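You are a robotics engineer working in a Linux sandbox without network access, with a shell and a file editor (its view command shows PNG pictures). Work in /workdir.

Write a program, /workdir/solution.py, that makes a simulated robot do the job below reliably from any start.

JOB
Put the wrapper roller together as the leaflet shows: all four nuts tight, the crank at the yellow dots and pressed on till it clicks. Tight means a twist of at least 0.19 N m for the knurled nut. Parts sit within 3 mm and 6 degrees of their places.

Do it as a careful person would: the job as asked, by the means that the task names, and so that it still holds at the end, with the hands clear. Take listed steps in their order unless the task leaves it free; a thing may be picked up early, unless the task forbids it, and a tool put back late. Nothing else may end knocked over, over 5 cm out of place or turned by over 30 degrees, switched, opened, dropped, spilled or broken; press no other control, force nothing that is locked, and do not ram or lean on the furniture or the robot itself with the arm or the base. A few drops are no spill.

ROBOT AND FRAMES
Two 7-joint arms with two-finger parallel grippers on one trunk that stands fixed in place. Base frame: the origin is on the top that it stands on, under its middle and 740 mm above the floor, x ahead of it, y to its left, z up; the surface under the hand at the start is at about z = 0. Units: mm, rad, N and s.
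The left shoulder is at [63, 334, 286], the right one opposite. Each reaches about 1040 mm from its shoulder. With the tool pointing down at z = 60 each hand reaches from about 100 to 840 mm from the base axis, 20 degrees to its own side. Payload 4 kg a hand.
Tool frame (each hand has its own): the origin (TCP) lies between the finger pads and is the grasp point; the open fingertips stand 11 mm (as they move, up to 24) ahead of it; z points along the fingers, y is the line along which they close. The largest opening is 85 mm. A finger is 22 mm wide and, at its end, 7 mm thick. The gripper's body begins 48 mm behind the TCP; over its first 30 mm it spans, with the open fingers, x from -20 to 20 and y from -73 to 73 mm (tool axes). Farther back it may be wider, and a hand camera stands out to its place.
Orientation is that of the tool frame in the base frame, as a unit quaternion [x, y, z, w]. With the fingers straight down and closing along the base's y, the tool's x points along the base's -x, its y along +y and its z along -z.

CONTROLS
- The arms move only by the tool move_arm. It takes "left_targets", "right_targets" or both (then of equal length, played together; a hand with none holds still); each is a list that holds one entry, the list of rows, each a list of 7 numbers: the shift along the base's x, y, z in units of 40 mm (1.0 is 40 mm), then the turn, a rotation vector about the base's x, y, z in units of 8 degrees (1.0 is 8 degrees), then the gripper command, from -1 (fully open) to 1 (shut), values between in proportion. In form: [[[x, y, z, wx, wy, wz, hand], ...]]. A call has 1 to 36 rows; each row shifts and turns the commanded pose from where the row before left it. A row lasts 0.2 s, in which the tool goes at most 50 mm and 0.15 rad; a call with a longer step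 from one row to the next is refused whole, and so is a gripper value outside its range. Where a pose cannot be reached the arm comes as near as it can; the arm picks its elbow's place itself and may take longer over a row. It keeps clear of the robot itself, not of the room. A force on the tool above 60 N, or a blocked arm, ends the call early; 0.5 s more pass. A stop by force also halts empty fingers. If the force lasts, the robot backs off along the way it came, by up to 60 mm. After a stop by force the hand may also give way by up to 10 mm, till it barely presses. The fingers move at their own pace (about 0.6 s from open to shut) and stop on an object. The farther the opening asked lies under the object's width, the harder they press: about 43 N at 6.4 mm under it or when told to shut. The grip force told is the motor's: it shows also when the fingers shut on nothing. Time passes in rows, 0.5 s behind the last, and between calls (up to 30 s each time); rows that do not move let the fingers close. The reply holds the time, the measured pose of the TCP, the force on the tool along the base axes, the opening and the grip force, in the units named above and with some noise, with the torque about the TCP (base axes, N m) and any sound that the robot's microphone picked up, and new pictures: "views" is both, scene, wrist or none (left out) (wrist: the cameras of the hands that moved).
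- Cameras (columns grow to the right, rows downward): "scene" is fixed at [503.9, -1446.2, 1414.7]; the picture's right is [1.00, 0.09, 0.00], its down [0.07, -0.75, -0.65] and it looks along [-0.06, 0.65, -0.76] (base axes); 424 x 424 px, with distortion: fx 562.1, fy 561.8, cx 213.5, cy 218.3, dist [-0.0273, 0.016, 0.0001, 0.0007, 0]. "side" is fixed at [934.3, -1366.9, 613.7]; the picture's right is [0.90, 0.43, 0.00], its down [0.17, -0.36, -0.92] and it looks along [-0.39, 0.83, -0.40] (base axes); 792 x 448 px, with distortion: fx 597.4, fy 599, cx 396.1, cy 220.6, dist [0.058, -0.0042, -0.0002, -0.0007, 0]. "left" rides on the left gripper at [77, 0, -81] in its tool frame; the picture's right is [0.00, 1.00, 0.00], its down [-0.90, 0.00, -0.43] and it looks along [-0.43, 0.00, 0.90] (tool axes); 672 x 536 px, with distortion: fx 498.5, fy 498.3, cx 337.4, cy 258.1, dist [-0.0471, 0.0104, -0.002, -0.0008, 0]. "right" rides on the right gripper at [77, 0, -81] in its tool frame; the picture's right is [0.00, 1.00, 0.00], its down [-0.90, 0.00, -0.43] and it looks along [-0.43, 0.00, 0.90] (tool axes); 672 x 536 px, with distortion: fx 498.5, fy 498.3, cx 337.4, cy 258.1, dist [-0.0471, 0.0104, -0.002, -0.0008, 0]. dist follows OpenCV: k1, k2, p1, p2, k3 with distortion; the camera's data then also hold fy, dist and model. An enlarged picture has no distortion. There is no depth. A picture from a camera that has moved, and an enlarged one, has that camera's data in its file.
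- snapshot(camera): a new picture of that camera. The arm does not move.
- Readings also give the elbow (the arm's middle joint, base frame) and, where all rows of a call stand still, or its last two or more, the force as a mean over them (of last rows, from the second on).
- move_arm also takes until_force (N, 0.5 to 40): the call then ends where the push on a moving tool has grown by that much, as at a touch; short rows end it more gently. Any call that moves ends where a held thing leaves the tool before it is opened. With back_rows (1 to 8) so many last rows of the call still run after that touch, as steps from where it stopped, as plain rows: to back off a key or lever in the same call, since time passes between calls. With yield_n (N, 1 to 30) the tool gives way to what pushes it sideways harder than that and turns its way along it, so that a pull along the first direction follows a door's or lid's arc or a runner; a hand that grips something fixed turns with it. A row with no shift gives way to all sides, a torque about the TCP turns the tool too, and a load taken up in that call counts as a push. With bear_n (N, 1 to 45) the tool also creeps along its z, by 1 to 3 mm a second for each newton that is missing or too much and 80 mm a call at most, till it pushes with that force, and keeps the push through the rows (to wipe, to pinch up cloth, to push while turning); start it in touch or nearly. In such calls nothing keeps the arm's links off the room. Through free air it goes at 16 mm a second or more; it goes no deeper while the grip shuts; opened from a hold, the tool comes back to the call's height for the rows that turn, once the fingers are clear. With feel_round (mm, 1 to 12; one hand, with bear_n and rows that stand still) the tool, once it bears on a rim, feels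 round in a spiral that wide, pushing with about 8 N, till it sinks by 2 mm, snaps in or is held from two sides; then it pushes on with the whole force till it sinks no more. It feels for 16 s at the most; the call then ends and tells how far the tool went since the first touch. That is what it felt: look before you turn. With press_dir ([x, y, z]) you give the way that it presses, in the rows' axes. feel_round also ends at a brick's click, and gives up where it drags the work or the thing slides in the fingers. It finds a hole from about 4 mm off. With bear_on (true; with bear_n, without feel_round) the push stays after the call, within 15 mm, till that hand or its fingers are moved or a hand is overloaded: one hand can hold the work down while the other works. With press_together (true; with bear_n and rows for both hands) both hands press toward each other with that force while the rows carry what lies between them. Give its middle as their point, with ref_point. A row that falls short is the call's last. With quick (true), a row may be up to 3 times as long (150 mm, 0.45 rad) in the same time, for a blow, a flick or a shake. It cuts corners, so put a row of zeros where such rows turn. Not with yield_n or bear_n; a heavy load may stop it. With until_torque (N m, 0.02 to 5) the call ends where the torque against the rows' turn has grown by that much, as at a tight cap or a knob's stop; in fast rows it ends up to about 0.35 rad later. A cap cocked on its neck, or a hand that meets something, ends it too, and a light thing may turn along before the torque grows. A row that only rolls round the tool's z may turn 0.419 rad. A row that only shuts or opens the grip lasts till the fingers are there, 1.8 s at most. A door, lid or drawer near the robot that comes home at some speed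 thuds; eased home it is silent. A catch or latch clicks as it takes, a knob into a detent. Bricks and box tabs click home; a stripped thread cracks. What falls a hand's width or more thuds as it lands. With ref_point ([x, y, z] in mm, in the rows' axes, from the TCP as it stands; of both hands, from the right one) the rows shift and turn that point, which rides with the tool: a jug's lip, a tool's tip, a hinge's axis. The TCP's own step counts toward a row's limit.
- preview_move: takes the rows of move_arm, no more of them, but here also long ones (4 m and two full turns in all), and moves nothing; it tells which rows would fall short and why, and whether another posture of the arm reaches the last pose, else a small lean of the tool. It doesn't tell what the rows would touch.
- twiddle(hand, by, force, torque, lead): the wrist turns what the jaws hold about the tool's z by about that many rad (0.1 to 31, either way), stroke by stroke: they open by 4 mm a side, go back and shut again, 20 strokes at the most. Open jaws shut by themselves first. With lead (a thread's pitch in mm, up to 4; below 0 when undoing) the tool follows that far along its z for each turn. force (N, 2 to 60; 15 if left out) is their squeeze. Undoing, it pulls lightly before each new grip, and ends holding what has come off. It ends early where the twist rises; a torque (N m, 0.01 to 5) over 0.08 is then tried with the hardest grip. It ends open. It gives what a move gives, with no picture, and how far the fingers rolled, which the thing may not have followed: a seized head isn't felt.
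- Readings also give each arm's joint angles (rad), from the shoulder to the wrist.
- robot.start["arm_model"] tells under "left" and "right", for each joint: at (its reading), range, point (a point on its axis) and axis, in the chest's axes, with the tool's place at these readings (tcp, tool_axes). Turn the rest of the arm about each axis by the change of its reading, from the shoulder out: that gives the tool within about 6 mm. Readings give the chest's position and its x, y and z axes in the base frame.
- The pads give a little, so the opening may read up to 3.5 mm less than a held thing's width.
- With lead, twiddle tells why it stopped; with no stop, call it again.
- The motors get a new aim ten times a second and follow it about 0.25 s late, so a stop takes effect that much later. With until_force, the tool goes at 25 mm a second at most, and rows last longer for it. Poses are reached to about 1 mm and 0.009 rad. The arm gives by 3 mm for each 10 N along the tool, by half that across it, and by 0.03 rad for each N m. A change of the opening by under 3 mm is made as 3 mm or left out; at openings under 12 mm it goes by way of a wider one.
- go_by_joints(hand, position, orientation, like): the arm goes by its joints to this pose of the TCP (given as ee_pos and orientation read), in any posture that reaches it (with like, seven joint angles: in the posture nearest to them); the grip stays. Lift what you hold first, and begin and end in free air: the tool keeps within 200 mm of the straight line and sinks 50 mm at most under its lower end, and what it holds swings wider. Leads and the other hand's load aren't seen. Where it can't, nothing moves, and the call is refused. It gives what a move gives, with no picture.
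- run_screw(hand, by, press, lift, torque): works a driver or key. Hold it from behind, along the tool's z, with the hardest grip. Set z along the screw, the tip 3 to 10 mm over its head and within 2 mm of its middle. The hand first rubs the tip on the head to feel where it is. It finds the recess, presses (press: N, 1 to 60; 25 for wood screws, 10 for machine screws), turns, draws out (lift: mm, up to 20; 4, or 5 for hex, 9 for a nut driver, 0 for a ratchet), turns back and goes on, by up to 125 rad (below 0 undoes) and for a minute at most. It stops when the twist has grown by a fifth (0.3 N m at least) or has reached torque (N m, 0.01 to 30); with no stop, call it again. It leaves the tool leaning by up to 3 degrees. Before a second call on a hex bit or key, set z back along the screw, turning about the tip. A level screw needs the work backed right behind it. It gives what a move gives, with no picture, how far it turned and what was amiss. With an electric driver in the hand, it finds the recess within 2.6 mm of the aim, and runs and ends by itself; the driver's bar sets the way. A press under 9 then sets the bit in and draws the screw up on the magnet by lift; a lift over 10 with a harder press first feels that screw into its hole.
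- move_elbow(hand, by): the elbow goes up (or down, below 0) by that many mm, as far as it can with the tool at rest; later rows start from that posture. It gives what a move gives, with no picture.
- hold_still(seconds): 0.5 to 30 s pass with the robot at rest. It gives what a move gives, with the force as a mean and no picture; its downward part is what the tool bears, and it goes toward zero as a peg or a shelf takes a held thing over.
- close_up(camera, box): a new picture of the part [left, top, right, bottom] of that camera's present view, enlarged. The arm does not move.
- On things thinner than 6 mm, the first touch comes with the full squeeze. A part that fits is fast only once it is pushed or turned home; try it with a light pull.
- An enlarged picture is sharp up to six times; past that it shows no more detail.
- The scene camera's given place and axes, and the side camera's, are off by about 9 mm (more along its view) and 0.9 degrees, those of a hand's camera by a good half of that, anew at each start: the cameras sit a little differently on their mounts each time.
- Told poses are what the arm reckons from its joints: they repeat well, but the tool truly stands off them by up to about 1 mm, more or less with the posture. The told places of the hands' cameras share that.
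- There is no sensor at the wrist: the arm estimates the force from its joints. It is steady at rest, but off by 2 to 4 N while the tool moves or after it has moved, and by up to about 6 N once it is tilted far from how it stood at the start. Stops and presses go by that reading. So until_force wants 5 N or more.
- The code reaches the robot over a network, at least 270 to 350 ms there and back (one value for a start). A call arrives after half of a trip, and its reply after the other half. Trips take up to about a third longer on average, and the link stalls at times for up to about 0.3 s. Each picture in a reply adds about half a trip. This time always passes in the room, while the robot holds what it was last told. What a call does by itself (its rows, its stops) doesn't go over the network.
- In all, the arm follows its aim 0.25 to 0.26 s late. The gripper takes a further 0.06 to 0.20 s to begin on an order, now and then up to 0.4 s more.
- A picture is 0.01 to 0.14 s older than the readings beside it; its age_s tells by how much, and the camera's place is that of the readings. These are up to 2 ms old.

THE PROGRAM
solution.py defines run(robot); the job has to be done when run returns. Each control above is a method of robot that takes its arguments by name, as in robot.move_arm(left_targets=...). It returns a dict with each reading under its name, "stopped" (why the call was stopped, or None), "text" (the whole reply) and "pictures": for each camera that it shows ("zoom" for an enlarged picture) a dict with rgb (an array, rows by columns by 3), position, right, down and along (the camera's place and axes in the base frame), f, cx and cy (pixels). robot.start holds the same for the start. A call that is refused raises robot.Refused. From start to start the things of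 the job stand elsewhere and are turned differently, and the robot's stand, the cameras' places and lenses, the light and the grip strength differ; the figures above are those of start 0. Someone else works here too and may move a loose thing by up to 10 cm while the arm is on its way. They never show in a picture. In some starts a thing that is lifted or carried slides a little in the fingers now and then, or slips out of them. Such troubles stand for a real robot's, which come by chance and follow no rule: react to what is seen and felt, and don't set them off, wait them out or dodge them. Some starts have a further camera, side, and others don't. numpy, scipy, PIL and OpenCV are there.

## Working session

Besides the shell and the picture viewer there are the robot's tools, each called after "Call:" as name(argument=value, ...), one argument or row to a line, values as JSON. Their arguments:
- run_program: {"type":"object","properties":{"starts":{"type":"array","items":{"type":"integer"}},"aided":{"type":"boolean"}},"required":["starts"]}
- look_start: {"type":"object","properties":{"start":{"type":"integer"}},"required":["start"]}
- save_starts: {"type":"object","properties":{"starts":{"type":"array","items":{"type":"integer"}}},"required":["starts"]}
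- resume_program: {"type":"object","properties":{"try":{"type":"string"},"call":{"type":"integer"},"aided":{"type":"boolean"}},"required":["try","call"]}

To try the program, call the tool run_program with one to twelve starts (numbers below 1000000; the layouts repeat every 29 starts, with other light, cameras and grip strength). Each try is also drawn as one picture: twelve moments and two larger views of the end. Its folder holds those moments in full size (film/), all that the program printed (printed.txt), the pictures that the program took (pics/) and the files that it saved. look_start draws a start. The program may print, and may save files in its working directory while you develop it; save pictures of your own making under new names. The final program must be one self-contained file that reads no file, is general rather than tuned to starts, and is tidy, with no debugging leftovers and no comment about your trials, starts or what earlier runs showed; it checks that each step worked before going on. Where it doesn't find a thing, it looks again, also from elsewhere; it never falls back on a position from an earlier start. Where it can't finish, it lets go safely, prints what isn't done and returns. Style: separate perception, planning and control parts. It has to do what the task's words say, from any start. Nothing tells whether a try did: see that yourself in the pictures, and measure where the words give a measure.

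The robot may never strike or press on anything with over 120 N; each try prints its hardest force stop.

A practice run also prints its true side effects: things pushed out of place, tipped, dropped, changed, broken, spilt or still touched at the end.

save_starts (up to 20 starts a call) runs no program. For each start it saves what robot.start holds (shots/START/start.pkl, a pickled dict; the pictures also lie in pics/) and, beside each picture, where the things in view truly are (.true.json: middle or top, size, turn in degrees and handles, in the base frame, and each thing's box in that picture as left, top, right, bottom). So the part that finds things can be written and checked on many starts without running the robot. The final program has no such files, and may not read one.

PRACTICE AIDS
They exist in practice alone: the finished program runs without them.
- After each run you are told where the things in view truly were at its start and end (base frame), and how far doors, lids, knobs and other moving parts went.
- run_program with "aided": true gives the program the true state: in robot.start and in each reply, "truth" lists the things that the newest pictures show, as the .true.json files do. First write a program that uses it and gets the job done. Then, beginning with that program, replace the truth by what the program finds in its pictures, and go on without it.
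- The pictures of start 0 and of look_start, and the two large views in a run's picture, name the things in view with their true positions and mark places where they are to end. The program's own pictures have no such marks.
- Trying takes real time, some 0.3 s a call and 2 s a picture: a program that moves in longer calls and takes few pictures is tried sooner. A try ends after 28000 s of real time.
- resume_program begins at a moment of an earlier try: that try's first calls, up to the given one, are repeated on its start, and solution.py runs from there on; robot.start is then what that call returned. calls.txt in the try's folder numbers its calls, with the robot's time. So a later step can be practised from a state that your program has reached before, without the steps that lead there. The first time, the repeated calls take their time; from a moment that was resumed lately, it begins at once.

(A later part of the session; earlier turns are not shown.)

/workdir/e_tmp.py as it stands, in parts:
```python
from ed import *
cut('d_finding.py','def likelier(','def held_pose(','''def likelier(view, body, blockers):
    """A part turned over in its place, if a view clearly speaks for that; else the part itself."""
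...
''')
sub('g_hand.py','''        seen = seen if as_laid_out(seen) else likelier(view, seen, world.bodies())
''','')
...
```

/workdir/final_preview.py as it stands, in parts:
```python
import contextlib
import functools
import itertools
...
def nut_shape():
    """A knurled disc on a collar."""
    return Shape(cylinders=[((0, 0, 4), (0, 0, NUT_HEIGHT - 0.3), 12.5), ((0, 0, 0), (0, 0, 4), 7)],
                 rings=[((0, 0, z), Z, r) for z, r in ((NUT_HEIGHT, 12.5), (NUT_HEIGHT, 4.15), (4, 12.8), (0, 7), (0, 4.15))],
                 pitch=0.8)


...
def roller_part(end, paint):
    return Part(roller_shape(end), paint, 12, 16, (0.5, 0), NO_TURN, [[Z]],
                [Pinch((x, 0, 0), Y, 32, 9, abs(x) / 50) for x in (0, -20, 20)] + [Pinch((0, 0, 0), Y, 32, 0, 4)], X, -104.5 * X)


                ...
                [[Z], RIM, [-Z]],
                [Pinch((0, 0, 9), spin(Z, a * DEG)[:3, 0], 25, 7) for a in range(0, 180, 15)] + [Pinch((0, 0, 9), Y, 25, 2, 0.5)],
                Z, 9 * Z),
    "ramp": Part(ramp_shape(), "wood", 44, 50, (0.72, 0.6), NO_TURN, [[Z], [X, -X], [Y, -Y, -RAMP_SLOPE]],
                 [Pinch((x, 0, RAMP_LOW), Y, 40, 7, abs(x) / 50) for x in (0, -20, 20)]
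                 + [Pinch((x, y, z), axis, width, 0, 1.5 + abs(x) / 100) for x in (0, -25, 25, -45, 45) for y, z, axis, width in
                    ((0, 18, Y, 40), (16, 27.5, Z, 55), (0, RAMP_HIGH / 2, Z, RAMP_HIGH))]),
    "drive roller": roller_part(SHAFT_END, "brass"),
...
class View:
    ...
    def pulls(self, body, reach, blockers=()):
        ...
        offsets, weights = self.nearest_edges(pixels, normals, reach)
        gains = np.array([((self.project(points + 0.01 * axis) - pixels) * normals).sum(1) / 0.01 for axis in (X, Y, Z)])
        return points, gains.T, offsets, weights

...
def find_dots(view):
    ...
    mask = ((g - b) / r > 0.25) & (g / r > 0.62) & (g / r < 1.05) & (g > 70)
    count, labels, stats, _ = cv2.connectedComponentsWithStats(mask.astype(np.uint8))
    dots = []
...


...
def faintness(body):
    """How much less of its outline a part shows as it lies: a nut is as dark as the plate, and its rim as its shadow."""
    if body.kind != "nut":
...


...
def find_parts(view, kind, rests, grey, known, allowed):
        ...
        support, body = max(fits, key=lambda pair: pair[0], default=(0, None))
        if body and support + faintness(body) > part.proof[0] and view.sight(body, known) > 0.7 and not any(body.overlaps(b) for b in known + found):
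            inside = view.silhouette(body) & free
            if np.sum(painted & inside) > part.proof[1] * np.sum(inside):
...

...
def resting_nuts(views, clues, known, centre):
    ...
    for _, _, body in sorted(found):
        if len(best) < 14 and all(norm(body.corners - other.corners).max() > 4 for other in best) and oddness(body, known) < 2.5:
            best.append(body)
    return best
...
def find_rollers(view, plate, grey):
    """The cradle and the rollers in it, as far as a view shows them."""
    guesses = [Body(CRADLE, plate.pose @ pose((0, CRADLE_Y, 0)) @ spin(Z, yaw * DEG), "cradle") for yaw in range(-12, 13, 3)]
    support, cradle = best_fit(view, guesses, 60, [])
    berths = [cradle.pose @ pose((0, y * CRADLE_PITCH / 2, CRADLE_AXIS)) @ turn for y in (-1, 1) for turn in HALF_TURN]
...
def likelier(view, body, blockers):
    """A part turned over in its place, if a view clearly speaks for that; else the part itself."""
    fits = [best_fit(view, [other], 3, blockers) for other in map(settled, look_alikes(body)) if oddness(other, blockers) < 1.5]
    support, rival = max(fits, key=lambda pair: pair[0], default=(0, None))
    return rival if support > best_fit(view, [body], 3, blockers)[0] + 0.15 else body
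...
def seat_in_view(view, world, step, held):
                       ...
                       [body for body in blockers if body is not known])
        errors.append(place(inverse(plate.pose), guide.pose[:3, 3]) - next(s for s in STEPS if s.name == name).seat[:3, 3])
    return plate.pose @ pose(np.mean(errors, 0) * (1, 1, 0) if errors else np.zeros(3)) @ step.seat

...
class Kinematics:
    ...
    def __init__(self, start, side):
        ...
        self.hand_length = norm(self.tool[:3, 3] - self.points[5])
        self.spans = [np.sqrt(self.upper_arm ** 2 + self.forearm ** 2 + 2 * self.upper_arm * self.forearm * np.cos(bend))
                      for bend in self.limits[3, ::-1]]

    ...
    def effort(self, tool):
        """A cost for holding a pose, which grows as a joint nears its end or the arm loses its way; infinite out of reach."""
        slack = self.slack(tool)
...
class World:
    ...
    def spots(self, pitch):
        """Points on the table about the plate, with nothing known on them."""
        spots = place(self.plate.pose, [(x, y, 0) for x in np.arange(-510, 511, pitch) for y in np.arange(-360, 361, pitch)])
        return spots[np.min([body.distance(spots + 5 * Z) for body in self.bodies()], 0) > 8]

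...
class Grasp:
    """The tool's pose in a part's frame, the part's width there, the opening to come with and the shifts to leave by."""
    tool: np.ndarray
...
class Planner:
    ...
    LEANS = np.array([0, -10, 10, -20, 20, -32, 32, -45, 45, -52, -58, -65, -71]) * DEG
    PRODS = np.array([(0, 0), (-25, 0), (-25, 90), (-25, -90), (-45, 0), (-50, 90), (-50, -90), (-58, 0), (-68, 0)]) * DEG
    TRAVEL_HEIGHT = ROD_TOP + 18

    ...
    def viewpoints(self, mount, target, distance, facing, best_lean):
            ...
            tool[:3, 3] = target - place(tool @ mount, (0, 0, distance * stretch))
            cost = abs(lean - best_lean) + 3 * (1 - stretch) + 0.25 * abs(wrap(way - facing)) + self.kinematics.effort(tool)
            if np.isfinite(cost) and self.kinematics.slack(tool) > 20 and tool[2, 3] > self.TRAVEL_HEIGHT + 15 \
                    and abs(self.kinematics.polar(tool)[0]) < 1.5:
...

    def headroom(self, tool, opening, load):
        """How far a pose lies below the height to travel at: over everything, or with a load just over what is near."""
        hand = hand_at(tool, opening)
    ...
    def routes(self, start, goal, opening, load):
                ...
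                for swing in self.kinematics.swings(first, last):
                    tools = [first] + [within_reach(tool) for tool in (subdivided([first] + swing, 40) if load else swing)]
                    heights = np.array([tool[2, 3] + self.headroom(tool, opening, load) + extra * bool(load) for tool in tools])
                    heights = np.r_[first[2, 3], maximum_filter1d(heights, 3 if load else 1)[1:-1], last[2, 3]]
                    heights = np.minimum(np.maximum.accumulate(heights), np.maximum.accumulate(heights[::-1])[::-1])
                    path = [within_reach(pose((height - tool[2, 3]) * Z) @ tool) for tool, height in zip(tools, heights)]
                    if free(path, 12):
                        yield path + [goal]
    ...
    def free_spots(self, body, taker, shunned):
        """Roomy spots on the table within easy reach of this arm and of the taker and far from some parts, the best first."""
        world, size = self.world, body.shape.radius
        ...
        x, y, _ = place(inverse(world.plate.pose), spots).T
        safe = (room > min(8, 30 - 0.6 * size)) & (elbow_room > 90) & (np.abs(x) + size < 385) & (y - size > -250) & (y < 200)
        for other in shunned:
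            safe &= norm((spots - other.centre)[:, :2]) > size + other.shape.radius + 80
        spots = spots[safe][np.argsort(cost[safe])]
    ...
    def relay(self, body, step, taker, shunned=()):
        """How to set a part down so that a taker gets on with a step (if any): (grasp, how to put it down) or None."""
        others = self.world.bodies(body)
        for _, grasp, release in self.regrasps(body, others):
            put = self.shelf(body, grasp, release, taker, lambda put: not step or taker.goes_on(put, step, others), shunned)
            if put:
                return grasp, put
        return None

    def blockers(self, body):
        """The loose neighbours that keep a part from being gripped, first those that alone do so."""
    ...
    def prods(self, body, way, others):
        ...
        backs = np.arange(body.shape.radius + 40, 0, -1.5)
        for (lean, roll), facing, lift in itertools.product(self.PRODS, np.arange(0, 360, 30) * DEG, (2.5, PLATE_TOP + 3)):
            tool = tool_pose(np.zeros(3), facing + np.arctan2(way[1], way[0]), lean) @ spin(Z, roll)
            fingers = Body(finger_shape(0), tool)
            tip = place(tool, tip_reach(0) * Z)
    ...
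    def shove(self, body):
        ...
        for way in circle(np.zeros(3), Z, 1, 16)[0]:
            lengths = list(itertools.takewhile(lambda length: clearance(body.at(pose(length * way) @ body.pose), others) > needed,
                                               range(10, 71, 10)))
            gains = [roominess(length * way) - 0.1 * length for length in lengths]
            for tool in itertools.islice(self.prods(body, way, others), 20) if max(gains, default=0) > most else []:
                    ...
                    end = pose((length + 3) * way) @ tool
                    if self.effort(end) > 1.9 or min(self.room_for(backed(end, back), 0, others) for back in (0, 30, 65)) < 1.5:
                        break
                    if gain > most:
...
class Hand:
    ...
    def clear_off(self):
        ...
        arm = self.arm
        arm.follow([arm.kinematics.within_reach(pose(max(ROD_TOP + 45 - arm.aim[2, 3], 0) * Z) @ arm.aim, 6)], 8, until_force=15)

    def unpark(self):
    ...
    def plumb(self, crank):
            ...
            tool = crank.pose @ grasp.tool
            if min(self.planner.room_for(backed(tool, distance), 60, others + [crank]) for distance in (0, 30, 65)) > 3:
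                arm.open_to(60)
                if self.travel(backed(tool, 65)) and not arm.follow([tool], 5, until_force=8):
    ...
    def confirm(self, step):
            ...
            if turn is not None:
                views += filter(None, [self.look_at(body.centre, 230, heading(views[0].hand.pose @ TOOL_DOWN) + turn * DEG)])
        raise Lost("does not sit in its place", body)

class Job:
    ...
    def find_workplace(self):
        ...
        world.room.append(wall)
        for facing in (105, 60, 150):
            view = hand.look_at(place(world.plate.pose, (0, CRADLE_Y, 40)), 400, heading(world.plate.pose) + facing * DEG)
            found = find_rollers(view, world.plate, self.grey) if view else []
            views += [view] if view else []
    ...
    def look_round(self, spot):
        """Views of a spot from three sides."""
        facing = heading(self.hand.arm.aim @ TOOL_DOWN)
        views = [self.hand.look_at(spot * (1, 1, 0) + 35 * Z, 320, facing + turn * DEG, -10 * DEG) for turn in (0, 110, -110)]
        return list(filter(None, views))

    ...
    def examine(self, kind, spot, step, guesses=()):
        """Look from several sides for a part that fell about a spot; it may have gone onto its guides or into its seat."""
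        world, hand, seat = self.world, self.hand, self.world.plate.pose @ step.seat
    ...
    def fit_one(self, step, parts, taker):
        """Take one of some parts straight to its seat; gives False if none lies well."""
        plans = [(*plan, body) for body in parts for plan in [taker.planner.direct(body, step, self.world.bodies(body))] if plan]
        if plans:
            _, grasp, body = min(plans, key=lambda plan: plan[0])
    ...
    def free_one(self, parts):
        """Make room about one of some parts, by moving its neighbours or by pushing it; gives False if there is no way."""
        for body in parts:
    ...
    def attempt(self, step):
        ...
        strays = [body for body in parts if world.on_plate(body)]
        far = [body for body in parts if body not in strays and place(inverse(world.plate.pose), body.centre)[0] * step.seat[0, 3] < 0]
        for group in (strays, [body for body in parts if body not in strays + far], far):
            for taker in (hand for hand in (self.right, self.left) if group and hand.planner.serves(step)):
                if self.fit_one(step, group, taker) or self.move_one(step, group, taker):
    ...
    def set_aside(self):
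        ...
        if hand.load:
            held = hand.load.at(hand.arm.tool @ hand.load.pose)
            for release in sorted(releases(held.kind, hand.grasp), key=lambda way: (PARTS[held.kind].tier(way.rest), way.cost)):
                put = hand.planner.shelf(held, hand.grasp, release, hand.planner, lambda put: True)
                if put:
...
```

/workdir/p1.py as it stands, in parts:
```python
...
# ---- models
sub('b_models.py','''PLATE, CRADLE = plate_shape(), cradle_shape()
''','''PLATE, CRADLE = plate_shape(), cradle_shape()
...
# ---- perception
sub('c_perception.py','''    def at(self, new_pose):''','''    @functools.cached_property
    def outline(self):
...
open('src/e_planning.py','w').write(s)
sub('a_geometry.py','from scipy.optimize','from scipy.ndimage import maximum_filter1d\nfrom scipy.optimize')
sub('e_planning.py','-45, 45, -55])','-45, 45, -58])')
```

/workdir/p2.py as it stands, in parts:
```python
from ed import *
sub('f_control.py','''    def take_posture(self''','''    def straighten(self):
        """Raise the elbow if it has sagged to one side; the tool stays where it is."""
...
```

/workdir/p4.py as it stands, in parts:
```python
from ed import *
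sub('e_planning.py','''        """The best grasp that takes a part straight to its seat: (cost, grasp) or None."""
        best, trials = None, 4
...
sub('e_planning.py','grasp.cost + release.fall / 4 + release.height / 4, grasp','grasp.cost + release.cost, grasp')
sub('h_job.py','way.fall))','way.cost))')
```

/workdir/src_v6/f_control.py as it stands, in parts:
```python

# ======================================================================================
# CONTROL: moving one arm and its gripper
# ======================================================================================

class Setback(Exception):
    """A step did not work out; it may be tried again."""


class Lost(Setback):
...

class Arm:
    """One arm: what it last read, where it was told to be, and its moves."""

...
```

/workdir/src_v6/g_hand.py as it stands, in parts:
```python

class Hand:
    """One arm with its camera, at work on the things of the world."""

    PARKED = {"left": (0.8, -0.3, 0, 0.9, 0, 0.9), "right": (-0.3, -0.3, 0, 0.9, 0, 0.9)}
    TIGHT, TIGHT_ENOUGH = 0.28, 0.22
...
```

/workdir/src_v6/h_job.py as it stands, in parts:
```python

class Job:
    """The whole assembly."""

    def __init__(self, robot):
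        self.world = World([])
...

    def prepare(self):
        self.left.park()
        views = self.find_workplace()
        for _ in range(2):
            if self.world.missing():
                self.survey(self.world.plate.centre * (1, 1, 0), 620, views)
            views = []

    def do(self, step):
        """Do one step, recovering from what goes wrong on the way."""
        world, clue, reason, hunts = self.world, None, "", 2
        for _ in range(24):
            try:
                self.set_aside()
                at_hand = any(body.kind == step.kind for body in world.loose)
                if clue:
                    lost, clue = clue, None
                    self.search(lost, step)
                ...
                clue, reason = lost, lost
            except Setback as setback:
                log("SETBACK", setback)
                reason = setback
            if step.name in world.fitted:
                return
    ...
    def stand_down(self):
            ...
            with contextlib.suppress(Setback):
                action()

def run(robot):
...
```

```bash
cd /workdir && cat ed.py && cat > tidy1.py <<'E'
from ed import *
b,c,d,e,f,g,h='b_models.py','c_perception.py','d_finding.py','e_planning.py','f_control.py','g_hand.py','h_job.py'
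sub('a_geometry.py','import contextlib\n','''"""Puts the wrapper roller together in the leaflet's order.

The parts are found by fitting their models to the edges in the hand camera's pictures. Each one is gripped,
measured in the fingers, lined up with its guides, fed in by touch and then checked in a new picture.
"""
import contextlib
''')
sub(b,'''    return Shape(cylinders=[((0, 0, 4), (0, 0, NUT_HEIGHT - 0.3), 12.5), ((0, 0, 0), (0, 0, 4), 7)],
                 rings=[((0, 0, z), Z, r) for z, r in ((NUT_HEIGHT, 12.5), (NUT_HEIGHT, 4.15), (4, 12.8), (0, 7), (0, 4.15))],
                 pitch=0.8)''','''    rims = ((NUT_HEIGHT, 12.5), (NUT_HEIGHT, 4.15), (4, 12.8), (0, 7), (0, 4.15))
    return Shape(cylinders=[((0, 0, 4), (0, 0, NUT_HEIGHT - 0.3), 12.5), ((0, 0, 0), (0, 0, 4), 7)],
                 rings=[((0, 0, z), Z, r) for z, r in rims], pitch=0.8)''')
sub(b,'''    return Part(roller_shape(end), paint, 12, 16, (0.5, 0), NO_TURN, [[Z]],
                [Pinch((x, 0, 0), Y, 32, 9, abs(x) / 50) for x in (0, -20, 20)] + [Pinch((0, 0, 0), Y, 32, 0, 4)], X, -104.5 * X)''',
'''    pinches = [Pinch((x, 0, 0), Y, 32, 9, abs(x) / 50) for x in (0, -20, 20)] + [Pinch((0, 0, 0), Y, 32, 0, 4)]
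    return Part(roller_shape(end), paint, 12, 16, (0.5, 0), NO_TURN, [[Z]], pinches, X, -104.5 * X)''')
sub(b,'''for a in range(0, 180, 15)] + [Pinch((0, 0, 9), Y, 25, 2, 0.5)],
                Z, 9 * Z),''','''for a in range(0, 180, 15)]
                + [Pinch((0, 0, 9), Y, 25, 2, 0.5)], Z, 9 * Z),''')
sub(b,'''for x in (0, -25, 25, -45, 45) for y, z, axis, width in
                    ((0, 18, Y, 40), (16, 27.5, Z, 55), (0, RAMP_HIGH / 2, Z, RAMP_HIGH))]),''','''for x in (0, -25, 25, -45, 45)
                    for y, z, axis, width in ((0, 18, Y, 40), (16, 27.5, Z, 55), (0, RAMP_HIGH / 2, Z, RAMP_HIGH))]),''')
sub(c,'''        gains = np.array([((self.project(points + 0.01 * axis) - pixels) * normals).sum(1) / 0.01 for axis in (X, Y, Z)])
        return points, gains.T, offsets, weights''','''        gains = [((self.project(points + 0.01 * axis) - pixels) * normals).sum(1) / 0.01 for axis in (X, Y, Z)]
        return points, np.transpose(gains), offsets, weights''')
sub(c,'count, labels, stats, _ =','_, labels, stats, _ =')
sub(d,'''"""How much less of its outline a part shows as it lies: a nut is as dark as the plate, and its rim as its shadow."""''','''"""How much less of its outline a part shows as it lies: a nut is as dark as the plate and as its shadow."""''')
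sub(d,'''        if body and support + faintness(body) > part.proof[0] and view.sight(body, known) > 0.7 and not any(body.overlaps(b) for b in known + found):
''','''        if body and support + faintness(body) > part.proof[0] and view.sight(body, known) > 0.7 \\
                and not any(map(body.overlaps, known + found)):
''')
sub(d,'''        if len(best) < 14 and all(norm(body.corners - other.corners).max() > 4 for other in best) and oddness(body, known) < 2.5:
''','''        if len(best) < 14 and all(norm(body.corners - other.corners).max() > 4 for other in best) \\
                and oddness(body, known) < 2.5:
''')
sub(d,'''@ spin(Z, yaw * DEG), "cradle") for yaw in range(-12, 13, 3)]''','''@ spin(Z, yaw * DEG), "cradle")
               for yaw in range(-12, 13, 3)]''')
sub(d,'''    fits = [best_fit(view, [other], 3, blockers) for other in map(settled, look_alikes(body)) if oddness(other, blockers) < 1.5]
''','''    rivals = [other for other in map(settled, look_alikes(body)) if oddness(other, blockers) < 1.5]
    fits = [best_fit(view, [other], 3, blockers) for other in rivals]
''')
sub(d,'''        errors.append(place(inverse(plate.pose), guide.pose[:3, 3]) - next(s for s in STEPS if s.name == name).seat[:3, 3])
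''','''        guide_seat = next(other.seat for other in STEPS if other.name == name)
        errors.append(place(inverse(plate.pose), guide.pose[:3, 3]) - guide_seat[:3, 3])
''')
sub(e,'''        self.spans = [np.sqrt(self.upper_arm ** 2 + self.forearm ** 2 + 2 * self.upper_arm * self.forearm * np.cos(bend))
                      for bend in self.limits[3, ::-1]]''','''        self.spans = [np.hypot(self.upper_arm + self.forearm * np.cos(bend), self.forearm * np.sin(bend))
                      for bend in self.limits[3, ::-1]]''')
sub(e,'''"""A cost for holding a pose, which grows as a joint nears its end or the arm loses its way; infinite out of reach."""''','''"""A pose's cost, which grows as a joint nears its end or the arm loses its way; infinite out of reach."""''')
sub(e,'''        spots = place(self.plate.pose, [(x, y, 0) for x in np.arange(-510, 511, pitch) for y in np.arange(-360, 361, pitch)])
''','''        spots = place(self.plate.pose, box(range(-510, 511, pitch), range(-360, 361, pitch), [0]))
''')
sub(e,'''"""The tool's pose in a part's frame, the part's width there, the opening to come with and the shifts to leave by."""''','''"""The tool's pose in a part's frame, the part's width, the opening to come with and the shifts to leave by."""''')
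sub(e,'''    PRODS = np.array([(0, 0), (-25, 0), (-25, 90), (-25, -90), (-45, 0), (-50, 90), (-50, -90), (-58, 0), (-68, 0)]) * DEG
''','''    PRODS = DEG * np.array([(0, 0), (-25, 0), (-25, 90), (-25, -90), (-45, 0), (-50, 90), (-50, -90), (-58, 0),
                            (-68, 0)])
''')
sub(e,'''            cost = abs(lean - best_lean) + 3 * (1 - stretch) + 0.25 * abs(wrap(way - facing)) + self.kinematics.effort(tool)
''','''            cost = (abs(lean - best_lean) + 3 * (1 - stretch) + 0.25 * abs(wrap(way - facing))
                    + self.kinematics.effort(tool))
''')
sub(e,'''                    tools = [first] + [within_reach(tool) for tool in (subdivided([first] + swing, 40) if load else swing)]
                    heights = np.array([tool[2, 3] + self.headroom(tool, opening, load) + extra * bool(load) for tool in tools])
                    heights = np.r_[first[2, 3], maximum_filter1d(heights, 3 if load else 1)[1:-1], last[2, 3]]
                    heights = np.minimum(np.maximum.accumulate(heights), np.maximum.accumulate(heights[::-1])[::-1])
                    path = [within_reach(pose((height - tool[2, 3]) * Z) @ tool) for tool, height in zip(tools, heights)]
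''','''                    tools = [first, *map(within_reach, subdivided([first] + swing, 40) if load else swing)]
                    heights = [tool[2, 3] + self.headroom(tool, opening, load) + extra * bool(load) for tool in tools]
                    heights = np.r_[first[2, 3], maximum_filter1d(heights, 3 if load else 1)[1:-1], last[2, 3]]
                    heights = np.minimum(np.maximum.accumulate(heights), np.maximum.accumulate(heights[::-1])[::-1])
                    path = [within_reach(pose((z - tool[2, 3]) * Z) @ tool) for tool, z in zip(tools, heights)]
''')
sub(e,'''"""Roomy spots on the table within easy reach of this arm and of the taker and far from some parts, the best first."""''','''"""Roomy spots within easy reach of this arm and of the taker, and far from some parts; the best first."""''')
sub(e,'''        safe = (room > min(8, 30 - 0.6 * size)) & (elbow_room > 90) & (np.abs(x) + size < 385) & (y - size > -250) & (y < 200)
''','''        safe = (room > min(8, 30 - 0.6 * size)) & (elbow_room > 90)
        safe &= (np.abs(x) + size < 385) & (y - size > -250) & (y < 200)
''')
sub(e,'''        others = self.world.bodies(body)
        for _, grasp, release in self.regrasps(body, others):
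            put = self.shelf(body, grasp, release, taker, lambda put: not step or taker.goes_on(put, step, others), shunned)
''','''        others = self.world.bodies(body)

        def handy(put):
            return not step or taker.goes_on(put, step, others)

        for _, grasp, release in self.regrasps(body, others):
            put = self.shelf(body, grasp, release, taker, handy, shunned)
''')
sub(e,'''        for (lean, roll), facing, lift in itertools.product(self.PRODS, np.arange(0, 360, 30) * DEG, (2.5, PLATE_TOP + 3)):
            tool = tool_pose(np.zeros(3), facing + np.arctan2(way[1], way[0]), lean) @ spin(Z, roll)
''','''        for (lean, roll), facing, lift in itertools.product(self.PRODS, range(0, 360, 30), (2.5, PLATE_TOP + 3)):
            tool = tool_pose(np.zeros(3), facing * DEG + np.arctan2(way[1], way[0]), lean) @ spin(Z, roll)
''')
sub(e,'''                if gaps.min() < 1 and self.effort(tool) < 1.9 \\
                        and all(self.room_for(backed(tool, distance), 0, others + [body]) > 1.5 for distance in (0, 30, 65)):
''','''                if gaps.min() < 1 and self.effort(tool) < 1.9 and self.has_access(tool, 0, others + [body], 1.5):
''')
sub(e,'''            lengths = list(itertools.takewhile(lambda length: clearance(body.at(pose(length * way) @ body.pose), others) > needed,
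                                               range(10, 71, 10)))
''','''            lengths = list(itertools.takewhile(
                lambda length: clearance(body.at(pose(length * way) @ body.pose), others) > needed, range(10, 71, 10)))
''')
sub(e,'''                    if self.effort(end) > 1.9 or min(self.room_for(backed(end, back), 0, others) for back in (0, 30, 65)) < 1.5:
''','''                    if self.effort(end) > 1.9 or not self.has_access(end, 0, others, 1.5):
''')
sub(e,'''            if all(self.room_for(backed(tool, distance), opening, others) >= needed for distance in (0, 30, 65)) \\
                    and hand_at(tool, opening).gap_to(body) > 0.5:
''','''            if self.has_access(tool, opening, others, needed) and hand_at(tool, opening).gap_to(body) > 0.5:
''')
sub(e,'''    def headroom(self, tool, opening, load):
''','''    def has_access(self, tool, opening, bodies, needed):
        """Whether the empty hand has some room to spare all the way in along its fingers to a pose."""
        return all(self.room_for(backed(tool, distance), opening, bodies) >= needed for distance in (0, 30, 65))

    def headroom(self, tool, opening, load):
''')
sub(g,'''            if min(self.planner.room_for(backed(tool, distance), 60, others + [crank]) for distance in (0, 30, 65)) > 3:
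''','''            if self.planner.has_access(tool, 60, others + [crank], 3):
''')
sub(g,'''        arm.follow([arm.kinematics.within_reach(pose(max(ROD_TOP + 45 - arm.aim[2, 3], 0) * Z) @ arm.aim, 6)], 8, until_force=15)
''','''        rise = max(ROD_TOP + 45 - arm.aim[2, 3], 0)
        arm.follow([arm.kinematics.within_reach(pose(rise * Z) @ arm.aim, 6)], 8, until_force=15)
''')
sub(g,'''                views += filter(None, [self.look_at(body.centre, 230, heading(views[0].hand.pose @ TOOL_DOWN) + turn * DEG)])
''','''                facing = heading(views[0].hand.pose @ TOOL_DOWN) + turn * DEG
                views += filter(None, [self.look_at(body.centre, 230, facing)])
''')
sub(h,'''        for facing in (105, 60, 150):
            view = hand.look_at(place(world.plate.pose, (0, CRADLE_Y, 40)), 400, heading(world.plate.pose) + facing * DEG)
''','''        rollers = place(world.plate.pose, (0, CRADLE_Y, 40))
        for facing in (105, 60, 150):
            view = hand.look_at(rollers, 400, heading(world.plate.pose) + facing * DEG)
''')
sub(h,'''        facing = heading(self.hand.arm.aim @ TOOL_DOWN)
        views = [self.hand.look_at(spot * (1, 1, 0) + 35 * Z, 320, facing + turn * DEG, -10 * DEG) for turn in (0, 110, -110)]
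''','''        facing, target = heading(self.hand.arm.aim @ TOOL_DOWN), spot * (1, 1, 0) + 35 * Z
        views = [self.hand.look_at(target, 320, facing + turn * DEG, -10 * DEG) for turn in (0, 110, -110)]
''')
sub(h,'''"""Look from several sides for a part that fell about a spot; it may have gone onto its guides or into its seat."""''','''"""Look from several sides for a part that fell about a spot, perhaps onto its guides or into its seat."""''')
sub(h,'''        plans = [(*plan, body) for body in parts for plan in [taker.planner.direct(body, step, self.world.bodies(body))] if plan]
''','''        plans = [(taker.planner.direct(body, step, self.world.bodies(body)), body) for body in parts]
        plans = [(*plan, body) for plan, body in plans if plan]
''')
sub(h,'''"""Make room about one of some parts, by moving its neighbours or by pushing it; gives False if there is no way."""''','''"""Make room about one of some parts: move a neighbour, or push it; gives False if there is no way."""''')
sub(h,'''        far = [body for body in parts if body not in strays and place(inverse(world.plate.pose), body.centre)[0] * step.seat[0, 3] < 0]
''','''        far = [body for body in parts
               if body not in strays and place(inverse(world.plate.pose), body.centre)[0] * step.seat[0, 3] < 0]
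''')
sub(h,'''            held = hand.load.at(hand.arm.tool @ hand.load.pose)
            for release in sorted(releases(held.kind, hand.grasp), key=lambda way: (PARTS[held.kind].tier(way.rest), way.cost)):
''','''            held, part = hand.load.at(hand.arm.tool @ hand.load.pose), PARTS[hand.load.kind]
            for release in sorted(releases(held.kind, hand.grasp), key=lambda way: (part.tier(way.rest), way.cost)):
''')
E
python3 tidy1.py && python3 build.py && awk 'length>120{print FILENAME":"FNR": "$0}' final_preview.py; python3 unused.py; wc final_preview.py
```

```text
def sub(f,a,b):
    f='/workdir/src/'+f; s=open(f).read(); assert s.count(a)==1,(f,a,s.count(a)); open(f,'w').write(s.replace(a,b))
def cut(f,a,b,new):
    f='/workdir/src/'+f; s=open(f).read(); assert s.count(a)==1,(f,a,s.count(a)); i=s.index(a); j=s.index(b,i+1) if b else len(s); open(f,'w').write(s[:i]+new+s[j:])
unused def run
  2516  15329 125109 final_preview.py
```

```bash
cd /workdir && cat > tidy2.py <<'E'
from ed import *
h='h_job.py'
cut(h,'    def prepare(self):','    def do(self, step):','''    def prepare(self):
        """Find the workplace and the parts; what fails here is begun anew once."""
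        world = self.world
        self.left.park()
        try:
            views = self.find_workplace()
        except MISHAPS as mishap:
            log("SETBACK", mishap)
            world.room, world.plate = world.room[:1], None
            views = self.find_workplace()
        for _ in range(2):
            with contextlib.suppress(*MISHAPS):
                if world.missing():
                    self.survey(world.plate.centre * (1, 1, 0), 620, views)
            views = []

''')
sub(h,'''            except Setback as setback:
                log("SETBACK", setback)
                reason = setback
''','''            except MISHAPS as mishap:
                log("SETBACK", repr(mishap))
                reason = mishap
''')
sub(h,'with contextlib.suppress(Setback):\n                action()','with contextlib.suppress(*MISHAPS):\n                action()')
sub(h,'''    except Setback as reason:
        print(f"Stopped: {reason}.")''','''    except MISHAPS as reason:
        print(f"Stopped: {reason}.")''')
sub('f_control.py','''class Arm:
''','''# A picture that shows too little to go by makes a fit fail with one of the other errors.
MISHAPS = (Setback, ValueError, IndexError, cv2.error)


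class Arm:
''')
sub('g_hand.py','''

class Hand:
''','''

# ======================================================================================
# CONTROL: what one hand does with the parts
# ======================================================================================

class Hand:
''')
sub(h,'''

class Job:
''','''

# ======================================================================================
# THE JOB: the steps in their order, and what to do when one goes wrong
# ======================================================================================

class Job:
''')
E
python3 tidy2.py && python3 build.py x_dev.py && echo '{"chaos":4,"rate":0.015}' > cfg.json && grep -n "Traceback" runs/04[0-7]*/log.txt | wc -l; grep -h "Error" runs/0[34]*/log.txt | sort | uniq -c | head; python3 -c "import solution"
```

```text
8Traceback (most recent call last):
  File "<string>", line 1, in <module>
    import solution
  File "/workdir/solution.py", line 2582, in <module>
    START=int(os.getcwd().split('start')[-1])
ValueError: invalid literal for int() with base 10: '/workdir'
```

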